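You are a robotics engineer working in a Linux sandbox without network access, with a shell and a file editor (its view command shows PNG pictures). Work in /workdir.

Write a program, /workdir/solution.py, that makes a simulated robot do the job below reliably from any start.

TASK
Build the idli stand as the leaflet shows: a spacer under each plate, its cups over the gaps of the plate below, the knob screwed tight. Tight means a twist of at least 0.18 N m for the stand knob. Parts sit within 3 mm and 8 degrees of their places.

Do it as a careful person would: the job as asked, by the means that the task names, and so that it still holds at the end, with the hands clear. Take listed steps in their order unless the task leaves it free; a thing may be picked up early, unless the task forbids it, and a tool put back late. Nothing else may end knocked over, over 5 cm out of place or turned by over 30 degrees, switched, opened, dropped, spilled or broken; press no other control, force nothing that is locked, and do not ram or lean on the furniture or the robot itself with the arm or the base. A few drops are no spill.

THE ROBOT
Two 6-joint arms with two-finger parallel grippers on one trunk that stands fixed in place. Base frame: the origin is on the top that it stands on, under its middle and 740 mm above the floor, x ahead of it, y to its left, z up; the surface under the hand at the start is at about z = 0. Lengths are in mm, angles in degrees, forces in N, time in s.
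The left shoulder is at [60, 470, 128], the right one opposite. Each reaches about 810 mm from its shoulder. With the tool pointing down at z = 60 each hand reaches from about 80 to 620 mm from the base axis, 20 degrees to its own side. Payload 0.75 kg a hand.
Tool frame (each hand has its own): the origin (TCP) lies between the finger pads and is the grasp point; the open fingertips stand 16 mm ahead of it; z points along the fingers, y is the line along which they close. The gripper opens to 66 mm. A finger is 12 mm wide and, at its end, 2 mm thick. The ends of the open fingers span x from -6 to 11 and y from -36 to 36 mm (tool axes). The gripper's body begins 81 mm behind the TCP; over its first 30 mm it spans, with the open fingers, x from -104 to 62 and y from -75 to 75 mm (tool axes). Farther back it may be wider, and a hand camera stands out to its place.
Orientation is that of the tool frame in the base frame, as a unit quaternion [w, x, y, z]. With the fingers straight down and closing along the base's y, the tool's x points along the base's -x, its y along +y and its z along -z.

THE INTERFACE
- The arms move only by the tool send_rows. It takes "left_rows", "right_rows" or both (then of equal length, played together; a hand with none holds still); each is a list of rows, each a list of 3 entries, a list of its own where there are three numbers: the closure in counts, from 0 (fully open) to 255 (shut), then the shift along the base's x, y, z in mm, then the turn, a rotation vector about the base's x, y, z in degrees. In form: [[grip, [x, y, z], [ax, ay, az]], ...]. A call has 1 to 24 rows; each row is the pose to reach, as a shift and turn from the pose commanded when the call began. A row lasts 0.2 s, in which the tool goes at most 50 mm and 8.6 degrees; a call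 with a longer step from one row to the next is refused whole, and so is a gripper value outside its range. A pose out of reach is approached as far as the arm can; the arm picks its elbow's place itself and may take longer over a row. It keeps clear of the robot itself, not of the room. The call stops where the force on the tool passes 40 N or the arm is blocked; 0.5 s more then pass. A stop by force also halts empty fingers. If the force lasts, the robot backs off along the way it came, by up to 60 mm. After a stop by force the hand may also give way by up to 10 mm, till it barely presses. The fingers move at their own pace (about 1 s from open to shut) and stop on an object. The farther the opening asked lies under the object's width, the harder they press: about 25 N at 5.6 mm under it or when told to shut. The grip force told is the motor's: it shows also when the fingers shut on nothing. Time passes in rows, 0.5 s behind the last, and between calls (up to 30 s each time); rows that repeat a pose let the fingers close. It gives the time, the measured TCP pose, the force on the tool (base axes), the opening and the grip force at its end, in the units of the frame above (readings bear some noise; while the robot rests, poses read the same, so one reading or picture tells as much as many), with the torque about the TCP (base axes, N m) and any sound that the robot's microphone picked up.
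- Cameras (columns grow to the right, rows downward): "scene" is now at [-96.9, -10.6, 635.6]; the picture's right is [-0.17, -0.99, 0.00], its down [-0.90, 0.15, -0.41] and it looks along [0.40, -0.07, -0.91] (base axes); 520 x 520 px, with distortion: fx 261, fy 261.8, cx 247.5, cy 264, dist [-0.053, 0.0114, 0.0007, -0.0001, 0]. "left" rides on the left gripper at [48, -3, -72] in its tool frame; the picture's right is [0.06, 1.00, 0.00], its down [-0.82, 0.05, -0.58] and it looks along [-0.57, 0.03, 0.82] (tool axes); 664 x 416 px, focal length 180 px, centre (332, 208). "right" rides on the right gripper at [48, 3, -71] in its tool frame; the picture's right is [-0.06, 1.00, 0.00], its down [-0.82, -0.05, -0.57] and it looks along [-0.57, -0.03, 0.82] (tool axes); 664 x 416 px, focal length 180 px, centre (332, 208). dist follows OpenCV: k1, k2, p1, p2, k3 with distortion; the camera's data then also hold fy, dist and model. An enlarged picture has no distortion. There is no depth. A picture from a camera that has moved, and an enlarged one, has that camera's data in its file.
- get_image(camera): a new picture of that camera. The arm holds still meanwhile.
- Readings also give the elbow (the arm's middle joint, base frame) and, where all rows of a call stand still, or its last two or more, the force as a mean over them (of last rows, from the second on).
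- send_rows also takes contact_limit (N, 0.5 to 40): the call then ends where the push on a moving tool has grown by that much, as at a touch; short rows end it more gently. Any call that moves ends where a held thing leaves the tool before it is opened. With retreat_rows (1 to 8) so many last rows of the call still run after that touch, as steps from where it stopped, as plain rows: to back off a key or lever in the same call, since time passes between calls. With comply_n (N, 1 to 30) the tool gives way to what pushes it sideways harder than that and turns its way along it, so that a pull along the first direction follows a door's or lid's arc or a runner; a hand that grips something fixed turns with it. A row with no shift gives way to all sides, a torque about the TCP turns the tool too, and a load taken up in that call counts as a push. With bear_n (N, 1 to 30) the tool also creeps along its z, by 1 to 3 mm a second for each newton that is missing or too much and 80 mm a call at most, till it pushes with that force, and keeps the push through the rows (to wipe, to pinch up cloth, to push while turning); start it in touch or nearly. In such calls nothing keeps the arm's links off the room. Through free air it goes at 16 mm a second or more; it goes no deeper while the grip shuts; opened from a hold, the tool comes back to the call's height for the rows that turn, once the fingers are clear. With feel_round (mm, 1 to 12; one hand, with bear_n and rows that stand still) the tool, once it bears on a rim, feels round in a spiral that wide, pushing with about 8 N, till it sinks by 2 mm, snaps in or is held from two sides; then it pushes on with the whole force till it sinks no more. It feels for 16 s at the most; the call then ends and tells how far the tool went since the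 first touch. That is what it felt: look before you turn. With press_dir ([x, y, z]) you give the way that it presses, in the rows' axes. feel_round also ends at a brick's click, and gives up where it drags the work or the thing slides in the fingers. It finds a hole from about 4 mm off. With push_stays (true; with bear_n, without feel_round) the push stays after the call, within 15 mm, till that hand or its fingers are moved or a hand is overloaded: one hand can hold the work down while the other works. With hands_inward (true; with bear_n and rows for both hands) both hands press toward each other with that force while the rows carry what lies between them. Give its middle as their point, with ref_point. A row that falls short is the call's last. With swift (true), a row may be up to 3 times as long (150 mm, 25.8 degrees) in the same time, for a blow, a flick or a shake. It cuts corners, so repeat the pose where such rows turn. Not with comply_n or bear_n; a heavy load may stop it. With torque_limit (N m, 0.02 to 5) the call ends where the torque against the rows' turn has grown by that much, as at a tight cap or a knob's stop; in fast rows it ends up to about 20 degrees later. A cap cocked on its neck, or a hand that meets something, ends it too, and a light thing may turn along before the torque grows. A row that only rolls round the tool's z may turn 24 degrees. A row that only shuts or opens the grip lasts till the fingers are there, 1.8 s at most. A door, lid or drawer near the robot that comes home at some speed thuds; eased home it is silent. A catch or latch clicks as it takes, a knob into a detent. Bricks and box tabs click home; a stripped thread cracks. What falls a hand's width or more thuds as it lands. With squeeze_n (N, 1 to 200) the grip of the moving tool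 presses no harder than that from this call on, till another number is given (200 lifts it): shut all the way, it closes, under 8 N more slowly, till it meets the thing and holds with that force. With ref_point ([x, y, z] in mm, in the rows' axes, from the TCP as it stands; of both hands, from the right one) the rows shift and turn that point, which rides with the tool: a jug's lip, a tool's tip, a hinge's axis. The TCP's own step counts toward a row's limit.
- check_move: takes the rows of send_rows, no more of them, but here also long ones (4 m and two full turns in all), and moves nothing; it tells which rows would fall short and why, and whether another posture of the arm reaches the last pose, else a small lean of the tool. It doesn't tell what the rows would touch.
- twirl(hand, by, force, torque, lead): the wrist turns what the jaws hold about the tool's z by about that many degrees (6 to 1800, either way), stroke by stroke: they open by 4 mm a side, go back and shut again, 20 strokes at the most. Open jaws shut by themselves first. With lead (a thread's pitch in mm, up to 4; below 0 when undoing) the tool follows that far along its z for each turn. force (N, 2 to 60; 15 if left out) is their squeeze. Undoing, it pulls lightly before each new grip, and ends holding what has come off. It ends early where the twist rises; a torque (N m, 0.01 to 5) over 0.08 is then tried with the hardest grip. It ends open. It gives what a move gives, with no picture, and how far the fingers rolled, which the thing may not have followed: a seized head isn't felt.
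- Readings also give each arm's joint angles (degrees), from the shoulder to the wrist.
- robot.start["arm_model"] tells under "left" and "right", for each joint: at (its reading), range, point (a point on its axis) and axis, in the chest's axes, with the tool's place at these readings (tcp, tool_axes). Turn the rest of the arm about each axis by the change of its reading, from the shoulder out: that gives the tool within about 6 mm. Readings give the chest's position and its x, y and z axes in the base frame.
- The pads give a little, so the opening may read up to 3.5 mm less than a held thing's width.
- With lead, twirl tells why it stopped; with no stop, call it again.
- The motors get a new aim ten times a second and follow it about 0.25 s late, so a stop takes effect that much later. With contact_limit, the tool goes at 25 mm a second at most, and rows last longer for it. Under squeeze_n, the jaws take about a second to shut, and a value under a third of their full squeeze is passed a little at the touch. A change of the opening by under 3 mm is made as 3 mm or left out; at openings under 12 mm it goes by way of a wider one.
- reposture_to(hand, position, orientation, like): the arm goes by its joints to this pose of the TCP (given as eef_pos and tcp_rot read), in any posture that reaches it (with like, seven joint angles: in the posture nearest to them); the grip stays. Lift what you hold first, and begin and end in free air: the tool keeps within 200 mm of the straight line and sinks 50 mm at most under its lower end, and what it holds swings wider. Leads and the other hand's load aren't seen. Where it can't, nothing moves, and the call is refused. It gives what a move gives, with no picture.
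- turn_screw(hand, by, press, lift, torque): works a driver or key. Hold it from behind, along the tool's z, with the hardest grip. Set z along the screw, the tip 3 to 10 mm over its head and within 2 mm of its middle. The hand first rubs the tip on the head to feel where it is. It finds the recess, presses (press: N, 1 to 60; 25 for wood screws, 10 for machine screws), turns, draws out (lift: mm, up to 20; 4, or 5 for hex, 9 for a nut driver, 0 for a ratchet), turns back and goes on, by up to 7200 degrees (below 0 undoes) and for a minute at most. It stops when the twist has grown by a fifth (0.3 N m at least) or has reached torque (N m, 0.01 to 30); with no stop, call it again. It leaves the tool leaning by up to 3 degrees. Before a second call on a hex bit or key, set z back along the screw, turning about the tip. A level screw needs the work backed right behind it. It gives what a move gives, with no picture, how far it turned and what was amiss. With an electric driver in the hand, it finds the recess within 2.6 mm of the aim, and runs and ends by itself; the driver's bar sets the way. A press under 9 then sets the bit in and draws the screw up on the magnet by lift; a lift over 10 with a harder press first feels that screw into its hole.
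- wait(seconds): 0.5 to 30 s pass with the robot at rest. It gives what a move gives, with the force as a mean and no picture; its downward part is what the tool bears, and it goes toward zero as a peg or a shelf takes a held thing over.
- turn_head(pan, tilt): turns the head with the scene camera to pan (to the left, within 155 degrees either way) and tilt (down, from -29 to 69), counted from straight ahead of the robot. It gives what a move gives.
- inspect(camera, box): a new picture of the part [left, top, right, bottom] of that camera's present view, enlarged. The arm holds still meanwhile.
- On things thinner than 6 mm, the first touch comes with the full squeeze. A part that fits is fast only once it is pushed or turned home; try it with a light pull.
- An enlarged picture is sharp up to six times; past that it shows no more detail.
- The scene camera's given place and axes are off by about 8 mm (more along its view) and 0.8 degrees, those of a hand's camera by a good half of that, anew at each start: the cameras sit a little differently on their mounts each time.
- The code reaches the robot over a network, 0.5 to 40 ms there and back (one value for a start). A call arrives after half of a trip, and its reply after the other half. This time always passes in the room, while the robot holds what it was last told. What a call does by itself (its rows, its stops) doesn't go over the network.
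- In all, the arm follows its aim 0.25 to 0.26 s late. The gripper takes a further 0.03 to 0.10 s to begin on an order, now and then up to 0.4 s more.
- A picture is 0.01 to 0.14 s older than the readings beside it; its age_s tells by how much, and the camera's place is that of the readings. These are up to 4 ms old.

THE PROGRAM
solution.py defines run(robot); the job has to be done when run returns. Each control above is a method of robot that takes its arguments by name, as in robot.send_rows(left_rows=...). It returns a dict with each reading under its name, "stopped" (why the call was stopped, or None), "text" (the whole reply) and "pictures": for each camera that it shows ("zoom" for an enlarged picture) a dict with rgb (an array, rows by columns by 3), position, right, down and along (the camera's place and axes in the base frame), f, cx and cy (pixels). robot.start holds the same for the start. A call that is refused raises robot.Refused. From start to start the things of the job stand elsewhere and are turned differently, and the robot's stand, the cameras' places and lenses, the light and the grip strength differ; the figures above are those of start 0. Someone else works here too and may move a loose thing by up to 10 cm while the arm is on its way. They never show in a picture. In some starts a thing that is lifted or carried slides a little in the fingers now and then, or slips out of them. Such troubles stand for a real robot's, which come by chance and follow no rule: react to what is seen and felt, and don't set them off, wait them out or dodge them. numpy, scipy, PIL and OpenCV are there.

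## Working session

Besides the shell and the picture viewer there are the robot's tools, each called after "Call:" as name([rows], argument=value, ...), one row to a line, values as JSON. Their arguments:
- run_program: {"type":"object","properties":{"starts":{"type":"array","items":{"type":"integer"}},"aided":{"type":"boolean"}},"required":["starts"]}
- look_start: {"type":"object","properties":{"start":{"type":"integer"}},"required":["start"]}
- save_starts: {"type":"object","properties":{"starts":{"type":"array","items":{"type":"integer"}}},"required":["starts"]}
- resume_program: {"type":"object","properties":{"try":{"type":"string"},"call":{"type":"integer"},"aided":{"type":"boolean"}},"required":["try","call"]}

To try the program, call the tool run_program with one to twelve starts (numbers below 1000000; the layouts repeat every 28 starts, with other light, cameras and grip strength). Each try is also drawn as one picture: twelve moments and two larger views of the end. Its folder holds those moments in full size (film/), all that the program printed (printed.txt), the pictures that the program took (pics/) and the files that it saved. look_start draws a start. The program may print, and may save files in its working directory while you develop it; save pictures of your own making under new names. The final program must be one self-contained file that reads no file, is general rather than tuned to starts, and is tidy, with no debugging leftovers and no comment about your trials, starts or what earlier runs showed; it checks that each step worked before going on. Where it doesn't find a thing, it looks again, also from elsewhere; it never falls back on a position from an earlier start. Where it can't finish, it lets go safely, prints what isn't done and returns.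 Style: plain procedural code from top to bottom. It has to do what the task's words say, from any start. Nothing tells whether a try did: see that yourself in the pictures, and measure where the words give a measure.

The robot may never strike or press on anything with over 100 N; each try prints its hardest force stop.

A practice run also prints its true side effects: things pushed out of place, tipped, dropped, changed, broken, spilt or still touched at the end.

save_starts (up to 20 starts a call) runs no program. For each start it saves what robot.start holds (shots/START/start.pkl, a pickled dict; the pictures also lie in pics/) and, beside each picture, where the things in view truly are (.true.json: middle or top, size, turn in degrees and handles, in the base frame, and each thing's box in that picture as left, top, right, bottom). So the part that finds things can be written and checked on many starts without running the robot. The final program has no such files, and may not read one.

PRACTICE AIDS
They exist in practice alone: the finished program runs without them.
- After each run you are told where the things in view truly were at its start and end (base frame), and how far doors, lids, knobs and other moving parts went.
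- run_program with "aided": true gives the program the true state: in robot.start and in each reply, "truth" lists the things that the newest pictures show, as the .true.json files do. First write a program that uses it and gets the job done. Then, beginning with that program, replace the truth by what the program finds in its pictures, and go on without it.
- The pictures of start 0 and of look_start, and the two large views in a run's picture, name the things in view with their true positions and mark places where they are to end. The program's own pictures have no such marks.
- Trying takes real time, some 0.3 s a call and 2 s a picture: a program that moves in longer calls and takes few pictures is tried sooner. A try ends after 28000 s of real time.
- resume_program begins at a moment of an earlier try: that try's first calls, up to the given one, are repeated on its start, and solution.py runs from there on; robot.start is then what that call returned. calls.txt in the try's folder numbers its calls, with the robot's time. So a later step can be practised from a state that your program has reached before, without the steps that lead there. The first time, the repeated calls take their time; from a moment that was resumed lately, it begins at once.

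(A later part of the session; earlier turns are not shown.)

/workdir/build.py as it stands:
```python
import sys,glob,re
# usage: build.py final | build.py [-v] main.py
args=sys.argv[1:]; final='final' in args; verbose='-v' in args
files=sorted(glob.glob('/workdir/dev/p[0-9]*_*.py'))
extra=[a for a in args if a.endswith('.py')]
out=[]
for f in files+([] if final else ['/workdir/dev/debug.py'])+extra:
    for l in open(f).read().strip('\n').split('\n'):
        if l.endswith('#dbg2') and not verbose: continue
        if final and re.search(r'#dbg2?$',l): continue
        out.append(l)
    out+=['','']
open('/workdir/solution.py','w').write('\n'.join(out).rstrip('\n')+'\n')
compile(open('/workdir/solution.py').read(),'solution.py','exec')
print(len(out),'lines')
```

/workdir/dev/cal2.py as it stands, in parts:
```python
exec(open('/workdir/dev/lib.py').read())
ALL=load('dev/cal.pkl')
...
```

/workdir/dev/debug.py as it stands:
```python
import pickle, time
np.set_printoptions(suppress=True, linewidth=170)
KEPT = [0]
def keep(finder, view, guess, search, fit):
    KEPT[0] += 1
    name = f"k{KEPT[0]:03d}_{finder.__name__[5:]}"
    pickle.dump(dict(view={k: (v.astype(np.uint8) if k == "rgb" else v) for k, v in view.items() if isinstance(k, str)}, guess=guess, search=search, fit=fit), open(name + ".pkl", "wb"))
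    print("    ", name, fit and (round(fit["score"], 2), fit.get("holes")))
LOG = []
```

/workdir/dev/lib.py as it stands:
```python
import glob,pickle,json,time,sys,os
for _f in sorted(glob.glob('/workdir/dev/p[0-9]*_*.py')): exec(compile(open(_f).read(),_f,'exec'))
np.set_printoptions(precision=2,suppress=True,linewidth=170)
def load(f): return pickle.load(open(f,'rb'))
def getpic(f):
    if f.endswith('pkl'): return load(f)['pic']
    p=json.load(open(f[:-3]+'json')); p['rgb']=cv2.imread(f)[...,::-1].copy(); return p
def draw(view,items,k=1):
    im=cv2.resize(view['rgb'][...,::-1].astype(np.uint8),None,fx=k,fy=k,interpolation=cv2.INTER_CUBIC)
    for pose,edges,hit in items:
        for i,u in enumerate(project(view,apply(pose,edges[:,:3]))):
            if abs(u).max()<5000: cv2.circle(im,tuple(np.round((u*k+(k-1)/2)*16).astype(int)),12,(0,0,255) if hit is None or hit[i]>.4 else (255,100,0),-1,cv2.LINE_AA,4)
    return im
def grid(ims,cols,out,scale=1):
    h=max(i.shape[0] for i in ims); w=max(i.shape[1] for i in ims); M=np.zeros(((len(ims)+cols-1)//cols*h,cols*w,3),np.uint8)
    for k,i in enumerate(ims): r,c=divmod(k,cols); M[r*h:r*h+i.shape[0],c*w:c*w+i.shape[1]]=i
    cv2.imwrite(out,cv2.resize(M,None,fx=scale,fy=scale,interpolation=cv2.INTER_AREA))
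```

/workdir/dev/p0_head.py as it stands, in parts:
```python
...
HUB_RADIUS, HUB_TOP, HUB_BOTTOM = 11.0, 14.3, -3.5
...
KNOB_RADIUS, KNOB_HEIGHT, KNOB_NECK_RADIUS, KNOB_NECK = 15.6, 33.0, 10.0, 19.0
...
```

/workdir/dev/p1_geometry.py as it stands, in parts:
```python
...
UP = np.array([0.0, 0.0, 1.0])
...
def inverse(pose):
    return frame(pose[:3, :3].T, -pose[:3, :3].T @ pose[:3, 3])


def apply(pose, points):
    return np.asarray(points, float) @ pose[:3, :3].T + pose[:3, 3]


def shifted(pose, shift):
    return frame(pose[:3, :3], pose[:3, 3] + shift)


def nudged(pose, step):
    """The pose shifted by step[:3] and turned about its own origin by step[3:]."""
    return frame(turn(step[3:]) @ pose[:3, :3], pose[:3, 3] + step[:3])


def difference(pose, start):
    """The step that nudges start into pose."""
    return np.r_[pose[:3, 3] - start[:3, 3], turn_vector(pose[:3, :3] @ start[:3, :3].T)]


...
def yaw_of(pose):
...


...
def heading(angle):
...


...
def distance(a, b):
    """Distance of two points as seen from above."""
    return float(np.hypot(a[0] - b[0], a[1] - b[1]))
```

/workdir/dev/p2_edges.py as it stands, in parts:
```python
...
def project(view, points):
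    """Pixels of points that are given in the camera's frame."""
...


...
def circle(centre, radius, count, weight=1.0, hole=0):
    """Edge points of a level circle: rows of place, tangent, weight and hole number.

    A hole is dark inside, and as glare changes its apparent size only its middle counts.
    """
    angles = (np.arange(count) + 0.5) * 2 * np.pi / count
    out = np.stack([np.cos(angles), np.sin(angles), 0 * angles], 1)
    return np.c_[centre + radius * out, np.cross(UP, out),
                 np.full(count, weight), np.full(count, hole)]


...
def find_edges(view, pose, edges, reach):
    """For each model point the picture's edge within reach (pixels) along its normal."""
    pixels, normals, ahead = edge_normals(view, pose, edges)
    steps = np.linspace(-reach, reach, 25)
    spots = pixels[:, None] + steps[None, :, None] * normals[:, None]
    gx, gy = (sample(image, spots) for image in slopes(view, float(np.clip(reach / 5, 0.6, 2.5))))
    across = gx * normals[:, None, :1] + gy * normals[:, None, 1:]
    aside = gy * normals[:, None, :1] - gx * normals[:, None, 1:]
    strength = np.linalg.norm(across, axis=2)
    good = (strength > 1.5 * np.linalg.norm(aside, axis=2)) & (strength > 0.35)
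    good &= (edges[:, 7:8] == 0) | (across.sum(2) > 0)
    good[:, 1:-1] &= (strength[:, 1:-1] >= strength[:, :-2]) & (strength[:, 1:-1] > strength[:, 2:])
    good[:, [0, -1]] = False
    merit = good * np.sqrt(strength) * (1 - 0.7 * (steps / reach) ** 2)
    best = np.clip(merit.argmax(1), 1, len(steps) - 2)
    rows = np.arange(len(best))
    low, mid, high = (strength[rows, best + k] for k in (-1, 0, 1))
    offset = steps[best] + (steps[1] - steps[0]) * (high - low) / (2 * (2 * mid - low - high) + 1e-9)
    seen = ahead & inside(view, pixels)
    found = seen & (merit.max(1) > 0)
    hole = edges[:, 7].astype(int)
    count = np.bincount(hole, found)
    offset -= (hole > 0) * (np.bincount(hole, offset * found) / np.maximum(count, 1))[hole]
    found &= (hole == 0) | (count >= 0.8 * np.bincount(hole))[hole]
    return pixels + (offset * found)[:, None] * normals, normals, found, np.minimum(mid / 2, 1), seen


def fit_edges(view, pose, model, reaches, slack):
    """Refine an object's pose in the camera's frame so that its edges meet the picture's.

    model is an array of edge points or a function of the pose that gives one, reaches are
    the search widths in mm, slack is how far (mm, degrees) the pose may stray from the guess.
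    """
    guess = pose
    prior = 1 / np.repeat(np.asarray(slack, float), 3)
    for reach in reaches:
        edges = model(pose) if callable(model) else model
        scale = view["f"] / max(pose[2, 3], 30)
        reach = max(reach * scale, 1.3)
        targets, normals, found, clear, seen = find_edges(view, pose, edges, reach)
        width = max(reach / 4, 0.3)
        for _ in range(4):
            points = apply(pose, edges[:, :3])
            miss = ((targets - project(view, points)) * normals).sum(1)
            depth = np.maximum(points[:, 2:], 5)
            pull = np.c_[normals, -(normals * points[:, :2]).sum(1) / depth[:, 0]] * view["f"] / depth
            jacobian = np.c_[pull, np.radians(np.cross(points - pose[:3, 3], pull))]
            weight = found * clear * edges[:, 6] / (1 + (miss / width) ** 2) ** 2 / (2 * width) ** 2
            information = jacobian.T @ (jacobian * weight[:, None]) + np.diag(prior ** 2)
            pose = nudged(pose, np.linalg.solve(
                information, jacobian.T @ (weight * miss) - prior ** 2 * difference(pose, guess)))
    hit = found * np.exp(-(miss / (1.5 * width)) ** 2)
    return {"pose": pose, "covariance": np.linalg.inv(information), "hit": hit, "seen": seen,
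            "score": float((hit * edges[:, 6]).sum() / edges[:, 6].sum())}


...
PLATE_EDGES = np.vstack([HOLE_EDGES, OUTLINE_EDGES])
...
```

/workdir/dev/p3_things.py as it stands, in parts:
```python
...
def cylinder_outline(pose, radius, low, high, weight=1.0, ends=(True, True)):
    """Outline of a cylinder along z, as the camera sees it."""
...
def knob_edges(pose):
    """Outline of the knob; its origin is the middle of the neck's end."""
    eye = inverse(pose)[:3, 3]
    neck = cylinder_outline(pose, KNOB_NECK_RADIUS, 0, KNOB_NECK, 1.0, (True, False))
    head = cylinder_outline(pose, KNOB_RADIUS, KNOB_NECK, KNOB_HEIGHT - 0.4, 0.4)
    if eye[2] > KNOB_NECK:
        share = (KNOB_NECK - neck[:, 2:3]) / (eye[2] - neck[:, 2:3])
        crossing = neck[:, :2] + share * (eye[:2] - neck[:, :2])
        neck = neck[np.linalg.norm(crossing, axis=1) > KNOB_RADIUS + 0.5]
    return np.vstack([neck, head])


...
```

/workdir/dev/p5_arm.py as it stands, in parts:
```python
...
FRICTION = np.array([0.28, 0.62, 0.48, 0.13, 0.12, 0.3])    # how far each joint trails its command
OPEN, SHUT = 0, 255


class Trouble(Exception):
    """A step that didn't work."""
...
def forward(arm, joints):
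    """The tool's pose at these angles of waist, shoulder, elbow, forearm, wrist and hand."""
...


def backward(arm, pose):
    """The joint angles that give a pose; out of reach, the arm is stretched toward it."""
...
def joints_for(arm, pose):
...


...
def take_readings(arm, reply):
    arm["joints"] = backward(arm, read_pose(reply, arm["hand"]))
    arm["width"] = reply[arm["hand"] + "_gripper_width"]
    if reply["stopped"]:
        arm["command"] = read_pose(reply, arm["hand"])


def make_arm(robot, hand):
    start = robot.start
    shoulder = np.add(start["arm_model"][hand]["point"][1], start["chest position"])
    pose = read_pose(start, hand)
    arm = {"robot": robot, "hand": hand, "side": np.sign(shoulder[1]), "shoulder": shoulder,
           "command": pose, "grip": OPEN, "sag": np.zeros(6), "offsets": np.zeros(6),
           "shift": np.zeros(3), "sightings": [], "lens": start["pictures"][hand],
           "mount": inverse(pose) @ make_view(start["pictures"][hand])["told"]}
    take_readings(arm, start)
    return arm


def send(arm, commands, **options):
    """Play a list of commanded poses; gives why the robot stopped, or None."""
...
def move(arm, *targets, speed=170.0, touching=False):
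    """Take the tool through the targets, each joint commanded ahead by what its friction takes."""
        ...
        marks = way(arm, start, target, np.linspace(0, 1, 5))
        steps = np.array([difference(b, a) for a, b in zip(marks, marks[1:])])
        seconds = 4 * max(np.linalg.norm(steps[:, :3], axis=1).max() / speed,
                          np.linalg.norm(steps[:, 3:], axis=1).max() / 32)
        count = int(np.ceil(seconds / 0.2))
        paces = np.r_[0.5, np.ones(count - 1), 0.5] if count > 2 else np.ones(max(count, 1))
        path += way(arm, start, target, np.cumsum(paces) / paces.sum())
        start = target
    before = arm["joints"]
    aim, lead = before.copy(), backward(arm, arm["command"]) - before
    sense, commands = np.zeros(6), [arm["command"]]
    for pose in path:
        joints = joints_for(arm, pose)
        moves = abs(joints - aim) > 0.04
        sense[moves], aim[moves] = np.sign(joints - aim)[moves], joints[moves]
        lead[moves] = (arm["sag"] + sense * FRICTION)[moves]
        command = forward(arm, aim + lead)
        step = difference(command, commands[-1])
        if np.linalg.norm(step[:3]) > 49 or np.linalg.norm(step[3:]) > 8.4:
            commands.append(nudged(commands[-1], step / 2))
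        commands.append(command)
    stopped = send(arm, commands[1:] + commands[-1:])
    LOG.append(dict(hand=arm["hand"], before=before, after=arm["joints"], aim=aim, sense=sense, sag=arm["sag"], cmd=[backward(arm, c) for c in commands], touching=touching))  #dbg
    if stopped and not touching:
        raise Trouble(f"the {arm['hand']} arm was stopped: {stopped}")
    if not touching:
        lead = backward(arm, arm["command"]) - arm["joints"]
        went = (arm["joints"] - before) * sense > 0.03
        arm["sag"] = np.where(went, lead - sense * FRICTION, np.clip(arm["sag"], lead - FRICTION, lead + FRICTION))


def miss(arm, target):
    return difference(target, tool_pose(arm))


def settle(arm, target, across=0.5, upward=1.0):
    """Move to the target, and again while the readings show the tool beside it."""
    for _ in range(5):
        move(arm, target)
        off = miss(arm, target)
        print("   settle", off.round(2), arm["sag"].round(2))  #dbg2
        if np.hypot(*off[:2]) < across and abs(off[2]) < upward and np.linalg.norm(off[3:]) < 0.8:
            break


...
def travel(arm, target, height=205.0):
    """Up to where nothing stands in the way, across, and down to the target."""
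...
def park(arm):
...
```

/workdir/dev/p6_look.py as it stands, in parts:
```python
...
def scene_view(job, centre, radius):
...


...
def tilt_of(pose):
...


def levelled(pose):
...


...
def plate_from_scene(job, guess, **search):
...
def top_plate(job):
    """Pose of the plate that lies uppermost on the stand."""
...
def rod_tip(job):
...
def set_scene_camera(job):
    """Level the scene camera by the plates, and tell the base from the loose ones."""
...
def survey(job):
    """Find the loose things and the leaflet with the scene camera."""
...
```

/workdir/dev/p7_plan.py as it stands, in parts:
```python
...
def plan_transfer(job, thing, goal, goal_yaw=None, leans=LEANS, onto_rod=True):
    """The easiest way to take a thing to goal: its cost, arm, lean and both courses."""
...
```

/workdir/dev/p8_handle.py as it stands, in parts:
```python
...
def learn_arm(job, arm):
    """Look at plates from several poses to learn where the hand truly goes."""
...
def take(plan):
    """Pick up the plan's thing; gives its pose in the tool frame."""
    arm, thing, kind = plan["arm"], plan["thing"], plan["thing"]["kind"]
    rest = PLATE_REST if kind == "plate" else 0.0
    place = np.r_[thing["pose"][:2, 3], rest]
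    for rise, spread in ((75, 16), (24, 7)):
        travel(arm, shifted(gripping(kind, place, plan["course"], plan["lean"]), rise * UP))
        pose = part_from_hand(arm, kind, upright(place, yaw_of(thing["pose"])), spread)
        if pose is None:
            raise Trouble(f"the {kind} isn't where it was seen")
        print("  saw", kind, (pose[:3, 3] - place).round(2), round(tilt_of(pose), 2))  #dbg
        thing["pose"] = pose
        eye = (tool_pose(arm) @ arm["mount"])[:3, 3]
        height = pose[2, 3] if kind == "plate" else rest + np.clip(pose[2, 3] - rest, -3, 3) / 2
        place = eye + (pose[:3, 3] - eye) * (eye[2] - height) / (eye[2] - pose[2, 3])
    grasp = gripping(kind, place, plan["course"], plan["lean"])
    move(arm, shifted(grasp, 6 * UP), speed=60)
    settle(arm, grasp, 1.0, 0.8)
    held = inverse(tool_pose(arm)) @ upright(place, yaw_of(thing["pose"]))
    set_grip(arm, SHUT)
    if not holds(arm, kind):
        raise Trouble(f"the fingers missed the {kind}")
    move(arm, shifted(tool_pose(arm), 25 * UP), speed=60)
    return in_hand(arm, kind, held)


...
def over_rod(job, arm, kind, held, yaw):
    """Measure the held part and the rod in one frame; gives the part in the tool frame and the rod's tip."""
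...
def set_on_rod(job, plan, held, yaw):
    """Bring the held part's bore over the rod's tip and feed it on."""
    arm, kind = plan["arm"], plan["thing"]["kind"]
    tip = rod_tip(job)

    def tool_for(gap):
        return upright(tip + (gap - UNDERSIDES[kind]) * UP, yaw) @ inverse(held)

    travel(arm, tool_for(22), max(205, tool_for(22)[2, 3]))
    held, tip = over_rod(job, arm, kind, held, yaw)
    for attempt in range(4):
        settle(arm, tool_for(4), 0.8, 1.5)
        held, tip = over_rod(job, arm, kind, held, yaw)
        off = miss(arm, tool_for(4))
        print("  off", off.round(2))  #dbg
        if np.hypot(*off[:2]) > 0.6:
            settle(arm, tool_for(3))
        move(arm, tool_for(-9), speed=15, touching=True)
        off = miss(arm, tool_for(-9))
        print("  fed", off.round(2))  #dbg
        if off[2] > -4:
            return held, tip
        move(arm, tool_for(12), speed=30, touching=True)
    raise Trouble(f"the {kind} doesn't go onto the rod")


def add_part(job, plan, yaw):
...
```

View /tmp/g.png

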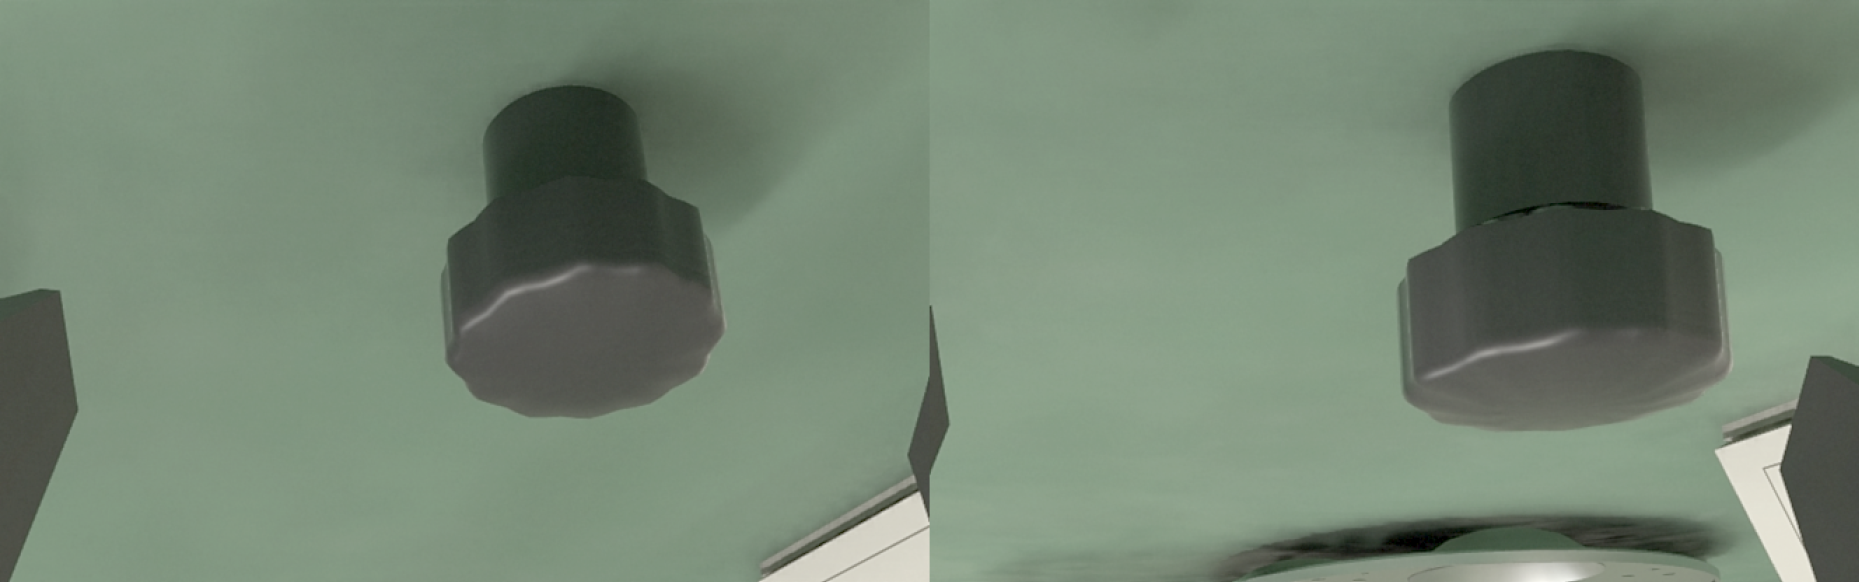

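```bash
cd /workdir; python3 - <<'E'
def sub(f,a,b):
    s=open(f).read(); assert a in s,(f,a); open(f,'w').write(s.replace(a,b))
sub('dev/p2_edges.py','''    hole = edges[:, 7].astype(int)
''','''    hole = np.maximum(edges[:, 7], 0).astype(int)
''')
sub('dev/p2_edges.py','''    A hole is dark inside, and as glare changes its apparent size only its middle counts.
''','''    A hole is dark inside, and as glare changes its apparent size only its middle counts.
    The number -1 marks the outline of something dark.
''')
sub('dev/p3_things.py','''    head = cylinder_outline(pose, KNOB_RADIUS, KNOB_NECK, KNOB_HEIGHT - 0.4, 0.4)
''','''    head = cylinder_outline(pose, KNOB_RADIUS, KNOB_NECK, KNOB_HEIGHT - 0.4, 0.5)
    head[abs(head[:, 5]) > 0.5, 6] = 0.05
''')
sub('dev/p3_things.py','''    return np.vstack([neck, head])
''','''    edges = np.vstack([neck, head])
    edges[:, 7] = -1
    return edges
''')
s=open('dev/p5_arm.py').read()
a=s.index('    before = arm["joints"]\n'); b=s.index('def miss(')
s=s[:a]+'''    before = arm["joints"]
    aim, sense, commands = before.copy(), np.zeros(6), [arm["command"]]
    for pose in path:
        joints = joints_for(arm, pose)
        moves = abs(joints - aim) > SLACK
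        sense[moves] = np.sign(joints - aim)[moves]
        aim = np.where(moves | (sense * (joints - aim) > 0), joints, aim)
        command = forward(arm, aim + arm["sag"] + sense * FRICTION)
        step = difference(command, commands[-1])
        if np.linalg.norm(step[:3]) > 49 or np.linalg.norm(step[3:]) > 8.4:
            commands.append(nudged(commands[-1], step / 2))
        commands.append(command)
    stopped = send(arm, commands[1:] + commands[-1:])
    LOG.append(dict(hand=arm["hand"], before=before, after=arm["joints"], aim=aim, sense=sense, sag=arm["sag"], cmd=[backward(arm, c) for c in commands], touching=touching))  #dbg
    if touching:
        return
    if stopped:
        raise Trouble(f"the {arm['hand']} arm was stopped: {stopped}")
    trust = 0.8 if abs(aim - before).max() > 15 else 0.4
    arm["sag"] = arm["sag"] + trust * (aim - arm["joints"])


'''+s[b:]
s=s.replace('''OPEN, SHUT = 0, 255
''','''SLACK = np.array([0.09, 0.12, 0.1, 0.1, 0.05, 0.3])        # errors not worth setting a joint going for
OPEN, SHUT = 0, 255
''')
s=s.replace('''    take_readings(arm, start)
    return arm
''','''    take_readings(arm, robot.reposture_to(hand=hand, position=start[hand + "_eef_pos"],
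                                          orientation=start[hand + "_tcp_rot"], like=start[hand + "_joint angles"]))
    return arm
''')
s=s.replace('''def settle(arm, target, across=0.5, upward=1.0):
    """Move to the target, and again while the readings show the tool beside it."""
    for _ in range(5):''','''def settle(arm, target, across, upward):
    """Move to the target, and again while the readings show the tool beside it."""
    for _ in range(4):''')
s=s.replace('''    for _ in range(4):
        move(arm, target)''','''    for _ in range(4):
        move(arm, target, speed=50)''')
open('dev/p5_arm.py','w').write(s)
s=open('dev/p8_handle.py').read()
a=s.index('    travel(arm, tool_for(22)'); b=s.index('    raise Trouble(f"the {kind} doesn\'t go onto')
s=s[:a]+'''    travel(arm, tool_for(20), max(205, tool_for(20)[2, 3]))
    for attempt in range(8):
        held, tip = over_rod(job, arm, kind, held, yaw)
        aside = 1.7 * heading(137 * attempt) if attempt > 2 else 0
        move(arm, shifted(tool_for(11), aside), speed=40)
        settle(arm, shifted(tool_for(5), aside), 1.0, 2.5)
        move(arm, shifted(tool_for(-9), aside), speed=20, touching=True)
        off = miss(arm, tool_for(-9))
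        print("  fed", off.round(2))  #dbg
        if off[2] > -4:
            return held, tip
        move(arm, tool_for(18), speed=40, touching=True)
'''+s[b:]
s=s.replace("settle(arm, grasp, 1.0, 0.8)","settle(arm, grasp, 1.6, 1.0)").replace("shifted(grasp, 6 * UP)","shifted(grasp, 7 * UP)")
open('dev/p8_handle.py','w').write(s)
sub('dev/p5_arm.py','''    arm["width"] = reply''','''    arm["time"] = reply["time"]  #dbg
    arm["width"] = reply''')
E
cat >> dev/debug.py <<'E'
def checkpoint(job, name):
    strip = lambda d: {k: v for k, v in d.items() if k != "robot"}
    pickle.dump(dict(strip(job), arms=[strip(a) for a in job["arms"]]), open(name + ".job", "wb"))
    print("CHECKPOINT", name, "call", job["robot"].count)
def restore(robot, path):
    job = pickle.load(open(path, "rb")); job["robot"] = robot
    for a in job["arms"]: a["robot"] = robot
    return job
class Counted:
    def __init__(self, robot): self.robot = robot; self.count = 0
    def __getattr__(self, name):
        thing = getattr(self.robot, name)
        if name in ("start", "Refused"): return thing
        def call(**k):
            self.count += 1
            return thing(**k)
        return call
E
cat > dev/x1.py <<'E'
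def run(robot):
    robot = Counted(robot)
    job = {"robot": robot, "arms": [make_arm(robot, h) for h in ("left", "right")], "plates": 0, "spacers": 0, "things": []}
    for arm in job["arms"]: park(arm)
    set_scene_camera(job)
    survey(job)
    for arm in job["arms"]: learn_arm(job, arm)
    for kind in ("spacer", "plate") * 3:
        thing = min((t for t in job["things"] if t["kind"] == kind), key=lambda t: distance(t["pose"][:3, 3], rod_tip(job)))
        yaw = yaw_of(job["stand"]) + 45 * (job["plates"] + 1) if kind == "plate" else None
        plan = plan_transfer(job, thing, rod_tip(job), yaw)
        print(kind, plan["arm"]["hand"], plan["lean"], plan["course"], plan["end course"])
        add_part(job, plan, yaw)
        job["things"] = [t for t in job["things"] if t is not thing]
        job[kind + "s"] += 1
        park(plan["arm"])
        fit = plate_from_scene(job, top_plate(job), yaw_spread=48)
        print("top", fit and (fit["place"][:3, 3].round(2), yaw_of(fit["place"]), tilt_of(fit["place"])), job["stand"][:3, 3], yaw_of(job["stand"]))
        job["stand"][:2, 3] = fit["place"][:2, 3]
        keep(find_spacer, scene_view(job, top_plate(job)[:3, 3] + 40 * UP, 40), fit["place"], {}, None)
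    checkpoint(job, "stack")
    pickle.dump(LOG, open("log.pkl", "wb"))
E
python3 build.py -v dev/x1.py
```

```text
1192 lines
```

Call:
run_program(starts=[12])

```text
start 12: the program crashed; ended at 154 s after 125 calls; force stops 0; side effects: none; picture: runs/010_start12/film.png
truly, at the start (base frame, mm): idli stand base middle [206.0, 31.0, 79.0], turned -86.0 degrees; spacer middle [358.0, 101.0, 8.0], turned -10.0 degrees; idli plate middle [61.0, 258.0, 13.0], turned 80.0 degrees; spacer middle [377.0, 179.0, 8.0], turned 42.0 degrees; idli plate middle [110.0, -276.0, 13.0], turned -101.0 degrees; spacer middle [318.0, 263.0, 8.0], turned 117.0 degrees; idli plate middle [429.0, -153.0, 13.0], turned -115.0 degrees; stand knob middle [234.0, 238.0, 17.0], turned -37.0 degrees; leaflet middle [513.0, 237.0, 133.0], turned -91.0 degrees
truly, at the end (base frame, mm): idli stand base middle [207.0, 31.0, 79.0], turned -86.0 degrees; spacer middle [206.0, 31.0, 52.0], turned -55.0 degrees; idli plate middle [207.0, 31.0, 65.0], turned 49.0 degrees; spacer middle [206.0, 30.0, 86.0], turned -26.0 degrees; idli plate middle [110.0, -276.0, 13.0], turned -101.0 degrees; spacer middle [318.0, 263.0, 8.0], turned 117.0 degrees; idli plate middle [370.0, -175.0, 13.0], turned -115.0 degrees; stand knob middle [234.0, 238.0, 17.0], turned -37.0 degrees; leaflet middle [513.0, 237.0, 133.0], turned -91.0 degrees
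ne
plate left -22 -1.1018133457028512 -32.361293147424334
     k031_plate (0.73, 12)
  saw plate [-0.2   0.08  0.3 ] 0.43
     k032_plate (0.69, 11)
  saw plate [ 0.27  0.23 -0.07] 0.36
   settle [-0.16  0.1   0.71 -0.01 -0.14  0.25] [-0.09 -0.46 -0.59 -0.1  -0.19 -0.12]
     k033_plate (0.46, 6)
  held plate 21.0 [-0.08  0.11 -0.95 -0.13 -0.48  0.06]
     k034_plate (0.45, 6)
  held plate 21.0 [ 0.09  0.12  0.02  0.01  0.06 -0.04]
     k035_plate (0.55, 7)
  scene-arm [ 0.14  0.03 -0.06  0.27  0.66  0.13] 7 0.55
   settle [ 0.54  0.03  2.01 -0.29 -0.06 -0.37] [ 0.06 -1.22 -0.8  -0.18  0.23  0.17]
  fed [-0.46  0.09  1.7  -0.16 -0.04 -0.05]
  down [-0.05 -0.54 -1.13 -0.14 -0.14 -0.11]
     k036_plate (0.75, 12)
top (array([201.34,  43.64,  64.02]), np.float64(49.185560961089585), np.float64(0.09801469377265747)) [201.54759886  43.34688599  29.97163714] 4.29522827114708
     k037_spacer None
spacer left 22 -11.864972054817585 -81.66004221850321
     k038_spacer (0.55, None)
  saw spacer [0.53 1.21 1.94] 0.56
     k039_spacer (0.65, None)
  saw spacer [-0.36  0.39  0.63] 0.65
   settle [ 0.42 -0.22 -0.99 -0.08 -0.06 -0.09] [ 0.06 -0.95 -0.57  0.2  -0.04 -0.05]
     k040_spacer (0.65, None)
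  held spacer 16.4 [ 0.05  0.33 -2.2  -0.57 -0.13  0.23]
     k041_spacer (0.62, None)
  held spacer 16.4 [ 0.12 -0.07 -0.08  0.21  0.17 -0.09]
     k042_plate (0.43, 6)
  rod [0.55 0.83 0.06] 0.35 6 0.43
   settle [-0.31 -0.03 -0.22  0.18  0.04 -0.17] [ 0.07 -0.92 -0.65 -0.08 -0.13  0.09]
  fed [ 0.39 -0.06  1.51 -0.06 -0.12  0.17]
  down [-0.6   0.53 -1.22 -0.1  -0.09  0.02]
     k043_plate (0.75, 12)
top (array([201.93,  43.13,  63.93]), np.float64(49.18391402324778), np.float64(0.05359997716764535)) [201.33587328  43.6374487   29.97163714] 4.29522827114708
     k044_spacer None
plate right 8 62.10395227758306 90.99616675122743
     k045_plate (0.71, 12)
  saw plate [-0.36 -0.16  0.59] 0.07
     k046_plate None
Traceback (most recent call last):
  File "solution.py", line 1181, in run
    add_part(job, plan, yaw)
    ~~~~~~~~^^^^^^^^^^^^^^^^
  File "solution.py", line 1127, in add_part
    held = take(plan)
  File "solution.py", line 1061, in take
    raise Trouble(f"the {kind} isn't where it was seen")
<run_path>.Trouble: the plate isn't where it was seen
```

```bash
cd /workdir; grep -vE "^rim|^speck|^     k0" runs/010_start12/printed.txt | cut -c1-170 | head -90
```

```text
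level [([424.8, -140.4, 11.3], np.float64(0.02)), ([106.0, -264.0, 11.4], np.float64(0.04)), ([56.0, 270.6, 11.9], np.float64(0.04)), ([201.5, 43.4, 30.0], np.float64(0.0
survey [('p', [106.0, -264.0]), ('p', [56.0, 271.0]), ('p', [425.0, -140.0]), ('s', [312.0, 276.0]), ('s', [371.0, 191.0]), ('s', [353.0, 113.0]), ('k', [229.0, 250.0])] 
  calib left [ 0.6 -1.2  0.2 -2.2  2.5 -3.2  2.  11.3  0.   0.  -0.1 -0. ] [-0.02 -0.1  -0.    0.06 -0.03 -0.01]
  calib left [ 0.6 -0.6  0.2 -2.5  2.  -3.1  2.  14.5  0.7 -0.2  0.1 -0. ] [ 0.26 -0.35  0.1  -0.07 -0.07 -0.02]
  calib left [ 0.6 -0.5  0.1 -2.5  2.2 -3.1  1.9 13.8  0.3 -0.2 -0.  -0. ] [ 0.23  0.12 -0.13  0.03 -0.07  0.07]
  calib left [ 0.7 -0.5  0.1 -2.6  1.9 -3.   1.5 15.2  0.  -0.1  0.2 -0. ] [-0.21 -0.35  0.48  0.03 -0.17  0.02]
  calib right [ 1.   0.2 -0.   2.8 -3.2  0.2 -8.5  5.7 -0.3  0.  -0.   0. ] [ 0.08 -0.06  0.03  0.01  0.04  0.01]
  calib right [ -0.7  -0.5   0.3   3.1  -2.7  -1.3 -11.7  10.   -0.5  -0.   -0.   -0. ] [-0.23 -0.21 -0.07 -0.08  0.02  0.09]
  calib right [ -0.7  -0.3   0.1   3.   -2.8  -1.3 -12.4   9.3  -0.8  -0.1  -0.   -0. ] [-0.12 -0.02  1.05  0.14 -0.03  0.  ]
  calib right [ -0.7  -0.3   0.1   3.   -2.8  -1.3 -12.6   9.4  -0.9  -0.1  -0.   -0. ] [ 0.18 -0.08 -0.05  0.02  0.06 -0.03]
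spacer left 8 -50.5957578072881 -91.64955346063934
  saw spacer [1.11 0.79 1.72] 0.54
  saw spacer [-0.2   0.41  0.6 ] 0.39
   settle [ 0.87 -0.21  0.42  0.08 -0.15 -0.33] [ 0.08 -1.14 -0.37 -0.11 -0.24  0.1 ]
  held spacer 16.8 [ 0.16 -0.31 -1.37 -0.86 -0.22  0.12]
  held spacer 16.8 [-0.25 -0.15  0.35  0.56 -0.41 -0.07]
  rod [-0.28 -0.25 -0.23] 0.12 12 0.7
   settle [-0.79 -0.59  1.14 -0.25  0.1   0.11] [-0.01 -1.1  -0.51 -0.02 -0.16  0.16]
  fed [-0.31 -0.01  0.55  0.15  0.01 -0.08]
  down [-0.51 -1.35 -0.34 -0.14 -0.08 -0.16]
top (array([201.55,  43.35,  30.04]), np.float64(4.3081031189765016), np.float64(0.059410097384869714)) [201.50287173  43.39516319  29.97163714] 4.29522827114708
plate left -22 -1.1018133457028512 -32.361293147424334
  saw plate [-0.2   0.08  0.3 ] 0.43
  saw plate [ 0.27  0.23 -0.07] 0.36
   settle [-0.16  0.1   0.71 -0.01 -0.14  0.25] [-0.09 -0.46 -0.59 -0.1  -0.19 -0.12]
  held plate 21.0 [-0.08  0.11 -0.95 -0.13 -0.48  0.06]
  held plate 21.0 [ 0.09  0.12  0.02  0.01  0.06 -0.04]
  scene-arm [ 0.14  0.03 -0.06  0.27  0.66  0.13] 7 0.55
   settle [ 0.54  0.03  2.01 -0.29 -0.06 -0.37] [ 0.06 -1.22 -0.8  -0.18  0.23  0.17]
  fed [-0.46  0.09  1.7  -0.16 -0.04 -0.05]
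  down [-0.05 -0.54 -1.13 -0.14 -0.14 -0.11]
top (array([201.34,  43.64,  64.02]), np.float64(49.185560961089585), np.float64(0.09801469377265747)) [201.54759886  43.34688599  29.97163714] 4.29522827114708
spacer left 22 -11.864972054817585 -81.66004221850321
  saw spacer [0.53 1.21 1.94] 0.56
  saw spacer [-0.36  0.39  0.63] 0.65
   settle [ 0.42 -0.22 -0.99 -0.08 -0.06 -0.09] [ 0.06 -0.95 -0.57  0.2  -0.04 -0.05]
  held spacer 16.4 [ 0.05  0.33 -2.2  -0.57 -0.13  0.23]
  held spacer 16.4 [ 0.12 -0.07 -0.08  0.21  0.17 -0.09]
  rod [0.55 0.83 0.06] 0.35 6 0.43
   settle [-0.31 -0.03 -0.22  0.18  0.04 -0.17] [ 0.07 -0.92 -0.65 -0.08 -0.13  0.09]
  fed [ 0.39 -0.06  1.51 -0.06 -0.12  0.17]
  down [-0.6   0.53 -1.22 -0.1  -0.09  0.02]
top (array([201.93,  43.13,  63.93]), np.float64(49.18391402324778), np.float64(0.05359997716764535)) [201.33587328  43.6374487   29.97163714] 4.29522827114708
plate right 8 62.10395227758306 90.99616675122743
  saw plate [-0.36 -0.16  0.59] 0.07
Traceback (most recent call last):
  File "solution.py", line 1181, in run
    add_part(job, plan, yaw)
    ~~~~~~~~^^^^^^^^^^^^^^^^
  File "solution.py", line 1127, in add_part
    held = take(plan)
  File "solution.py", line 1061, in take
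    raise Trouble(f"the {kind} isn't where it was seen")
<run_path>.Trouble: the plate isn't where it was seen
```

```bash
cd /workdir; cat > show.py <<'E'
# show.py out cols scale files... : kept sightings with their fitted outline
exec(open('/workdir/dev/lib.py').read())
ims=[]
for f in sys.argv[4:]:
    d=load(f); v=d['view']; v['rgb']=v['rgb'].astype(np.float32); fit=d['fit']; items=[]
    kind=f.rsplit('_',1)[1][:-4]
    if fit:
        e={'plate':lambda p:PLATE_EDGES,'spacer':spacer_edges,'knob':knob_edges}.get(kind,lambda p:PLATE_EDGES)(fit['pose'])
        items=[(fit['pose'],e,fit['hit'] if len(fit['hit'])==len(e) else None)]
    im=draw(v,items); cv2.putText(im,os.path.basename(f)[:-4]+(' %.2f'%fit['score'] if fit else ' -'),(5,18),0,0.6,(0,255,255),2); ims.append(im)
grid(ims,int(sys.argv[2]),sys.argv[1],float(sys.argv[3]))
E
R=runs/010_start12; python3 show.py /tmp/g.png 3 0.95 $R/k030* $R/k037* $R/k044* $R/k033* $R/k035* $R/k040* $R/k041* $R/k042* $R/k046*
```

```text
(no output)
```

View /tmp/g.png

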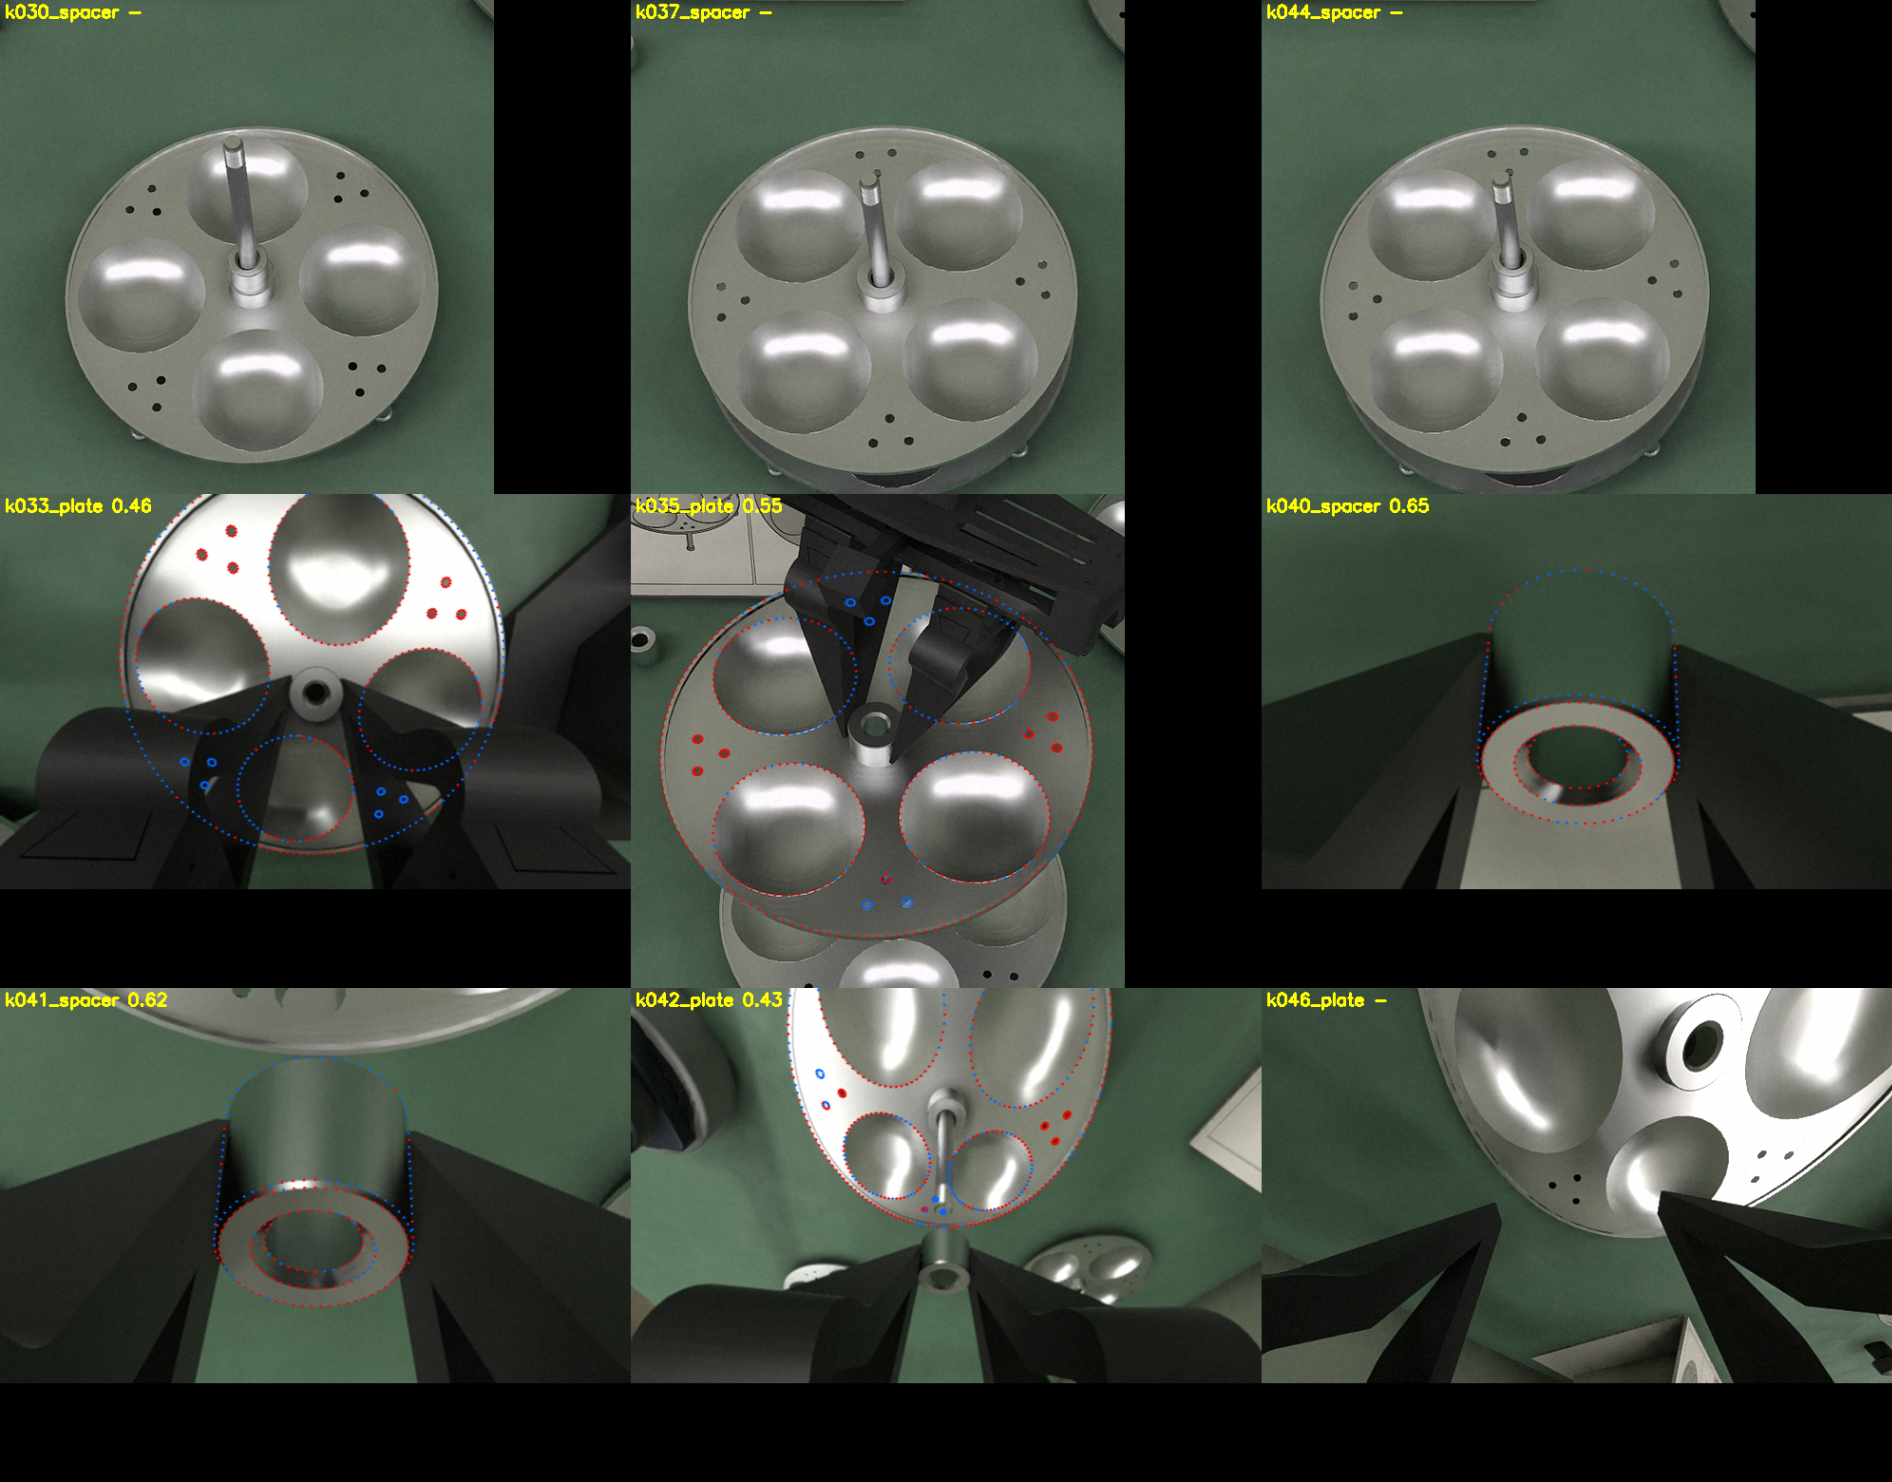

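```bash
cd /workdir; cat > /tmp/a.py <<'E'
exec(open('dev/lib.py').read())
def ld(f):
    d=load(glob.glob(f)[0]); d['view']['rgb']=d['view']['rgb'].astype(np.float32); return d
for n in ('030','037','044'):
    d=ld(f'runs/010_start12/k{n}*'); v=d['view']
    out=[]
    for dz in (-16,-8,-3,-1.5,0,1.5,3,8,16):
        g=inverse(v['pose'])@shifted(levelled(d['guess']),(HUB_TOP+dz)*UP)
        f=fit_edges(v,g,spacer_edges,(1,0.7,0.5),(0.7,0.3)); out.append(f"{dz}:{f['score']:.2f}")
    print(n,out)
# hub top from close pictures
for f in sorted(glob.glob('runs/0{08,09,10}*/k*plate.pkl'.replace('{08,09,10}','[01][089]'))):
    d=ld(f); v=d['view']
    if not d['fit'] or d['fit']['pose'][2,3]>150: continue
    P=d['fit']['pose']; best=[]
    for h in np.arange(11,16,0.25):
        for r in (10.2,10.4,10.6,10.8,11):
            e=np.vstack([circle(h*UP,r,60),circle(h*UP,5.7,40)])
            t,nn,found,clear,seen=find_edges(v,P,e,1.3); m=((t-project(v,apply(P,e[:,:3])))*nn).sum(1)
            best.append(((found*np.exp(-(m/0.5)**2)).mean().round(2),h,r))
    print(f,P[2,3].round(),max(best))
E
python3 /tmp/a.py
```

```text
030 ['-16:0.12', '-8:0.18', '-3:0.26', '-1.5:0.39', '0:0.29', '1.5:0.24', '3:0.18', '8:0.16', '16:0.12']
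037 ['-16:0.20', '-8:0.15', '-3:0.13', '-1.5:0.12', '0:0.10', '1.5:0.14', '3:0.14', '8:0.13', '16:0.10']
044 ['-16:0.18', '-8:0.19', '-3:0.19', '-1.5:0.24', '0:0.39', '1.5:0.23', '3:0.17', '8:0.14', '16:0.12']
runs/008_start1/k033_plate.pkl 135.0 (np.float64(0.6), np.float64(14.0), 11)
runs/008_start1/k034_plate.pkl 110.0 (np.float64(0.39), np.float64(12.25), 10.8)
runs/008_start1/k035_plate.pkl 110.0 (np.float64(0.49), np.float64(14.75), 10.4)
runs/008_start1/k037_plate.pkl 110.0 (np.float64(0.46), np.float64(14.25), 10.4)
runs/009_start5/k049_plate.pkl 122.0 (np.float64(0.54), np.float64(13.75), 10.8)
runs/009_start5/k050_plate.pkl 102.0 (np.float64(0.45), np.float64(13.75), 10.4)
runs/009_start5/k052_plate.pkl 102.0 (np.float64(0.45), np.float64(14.0), 10.6)
runs/009_start5/k055_plate.pkl 102.0 (np.float64(0.47), np.float64(13.0), 10.4)
runs/009_start5/k058_plate.pkl 102.0 (np.float64(0.4), np.float64(14.25), 10.6)
runs/009_start5/k061_plate.pkl 102.0 (np.float64(0.43), np.float64(14.0), 10.6)
runs/009_start5/k064_plate.pkl 102.0 (np.float64(0.48), np.float64(13.5), 10.4)
runs/009_start5/k067_plate.pkl 102.0 (np.float64(0.45), np.float64(14.0), 10.4)
runs/009_start5/k070_plate.pkl 102.0 (np.float64(0.45), np.float64(13.25), 10.4)
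runs/010_start12/k032_plate.pkl 129.0 (np.float64(0.64), np.float64(15.75), 10.2)
runs/010_start12/k033_plate.pkl 104.0 (np.float64(0.56), np.float64(15.25), 10.6)
runs/010_start12/k034_plate.pkl 104.0 (np.float64(0.46), np.float64(15.25), 10.6)
runs/010_start12/k045_plate.pkl 144.0 (np.float64(0.54), np.float64(14.0), 10.6)
```

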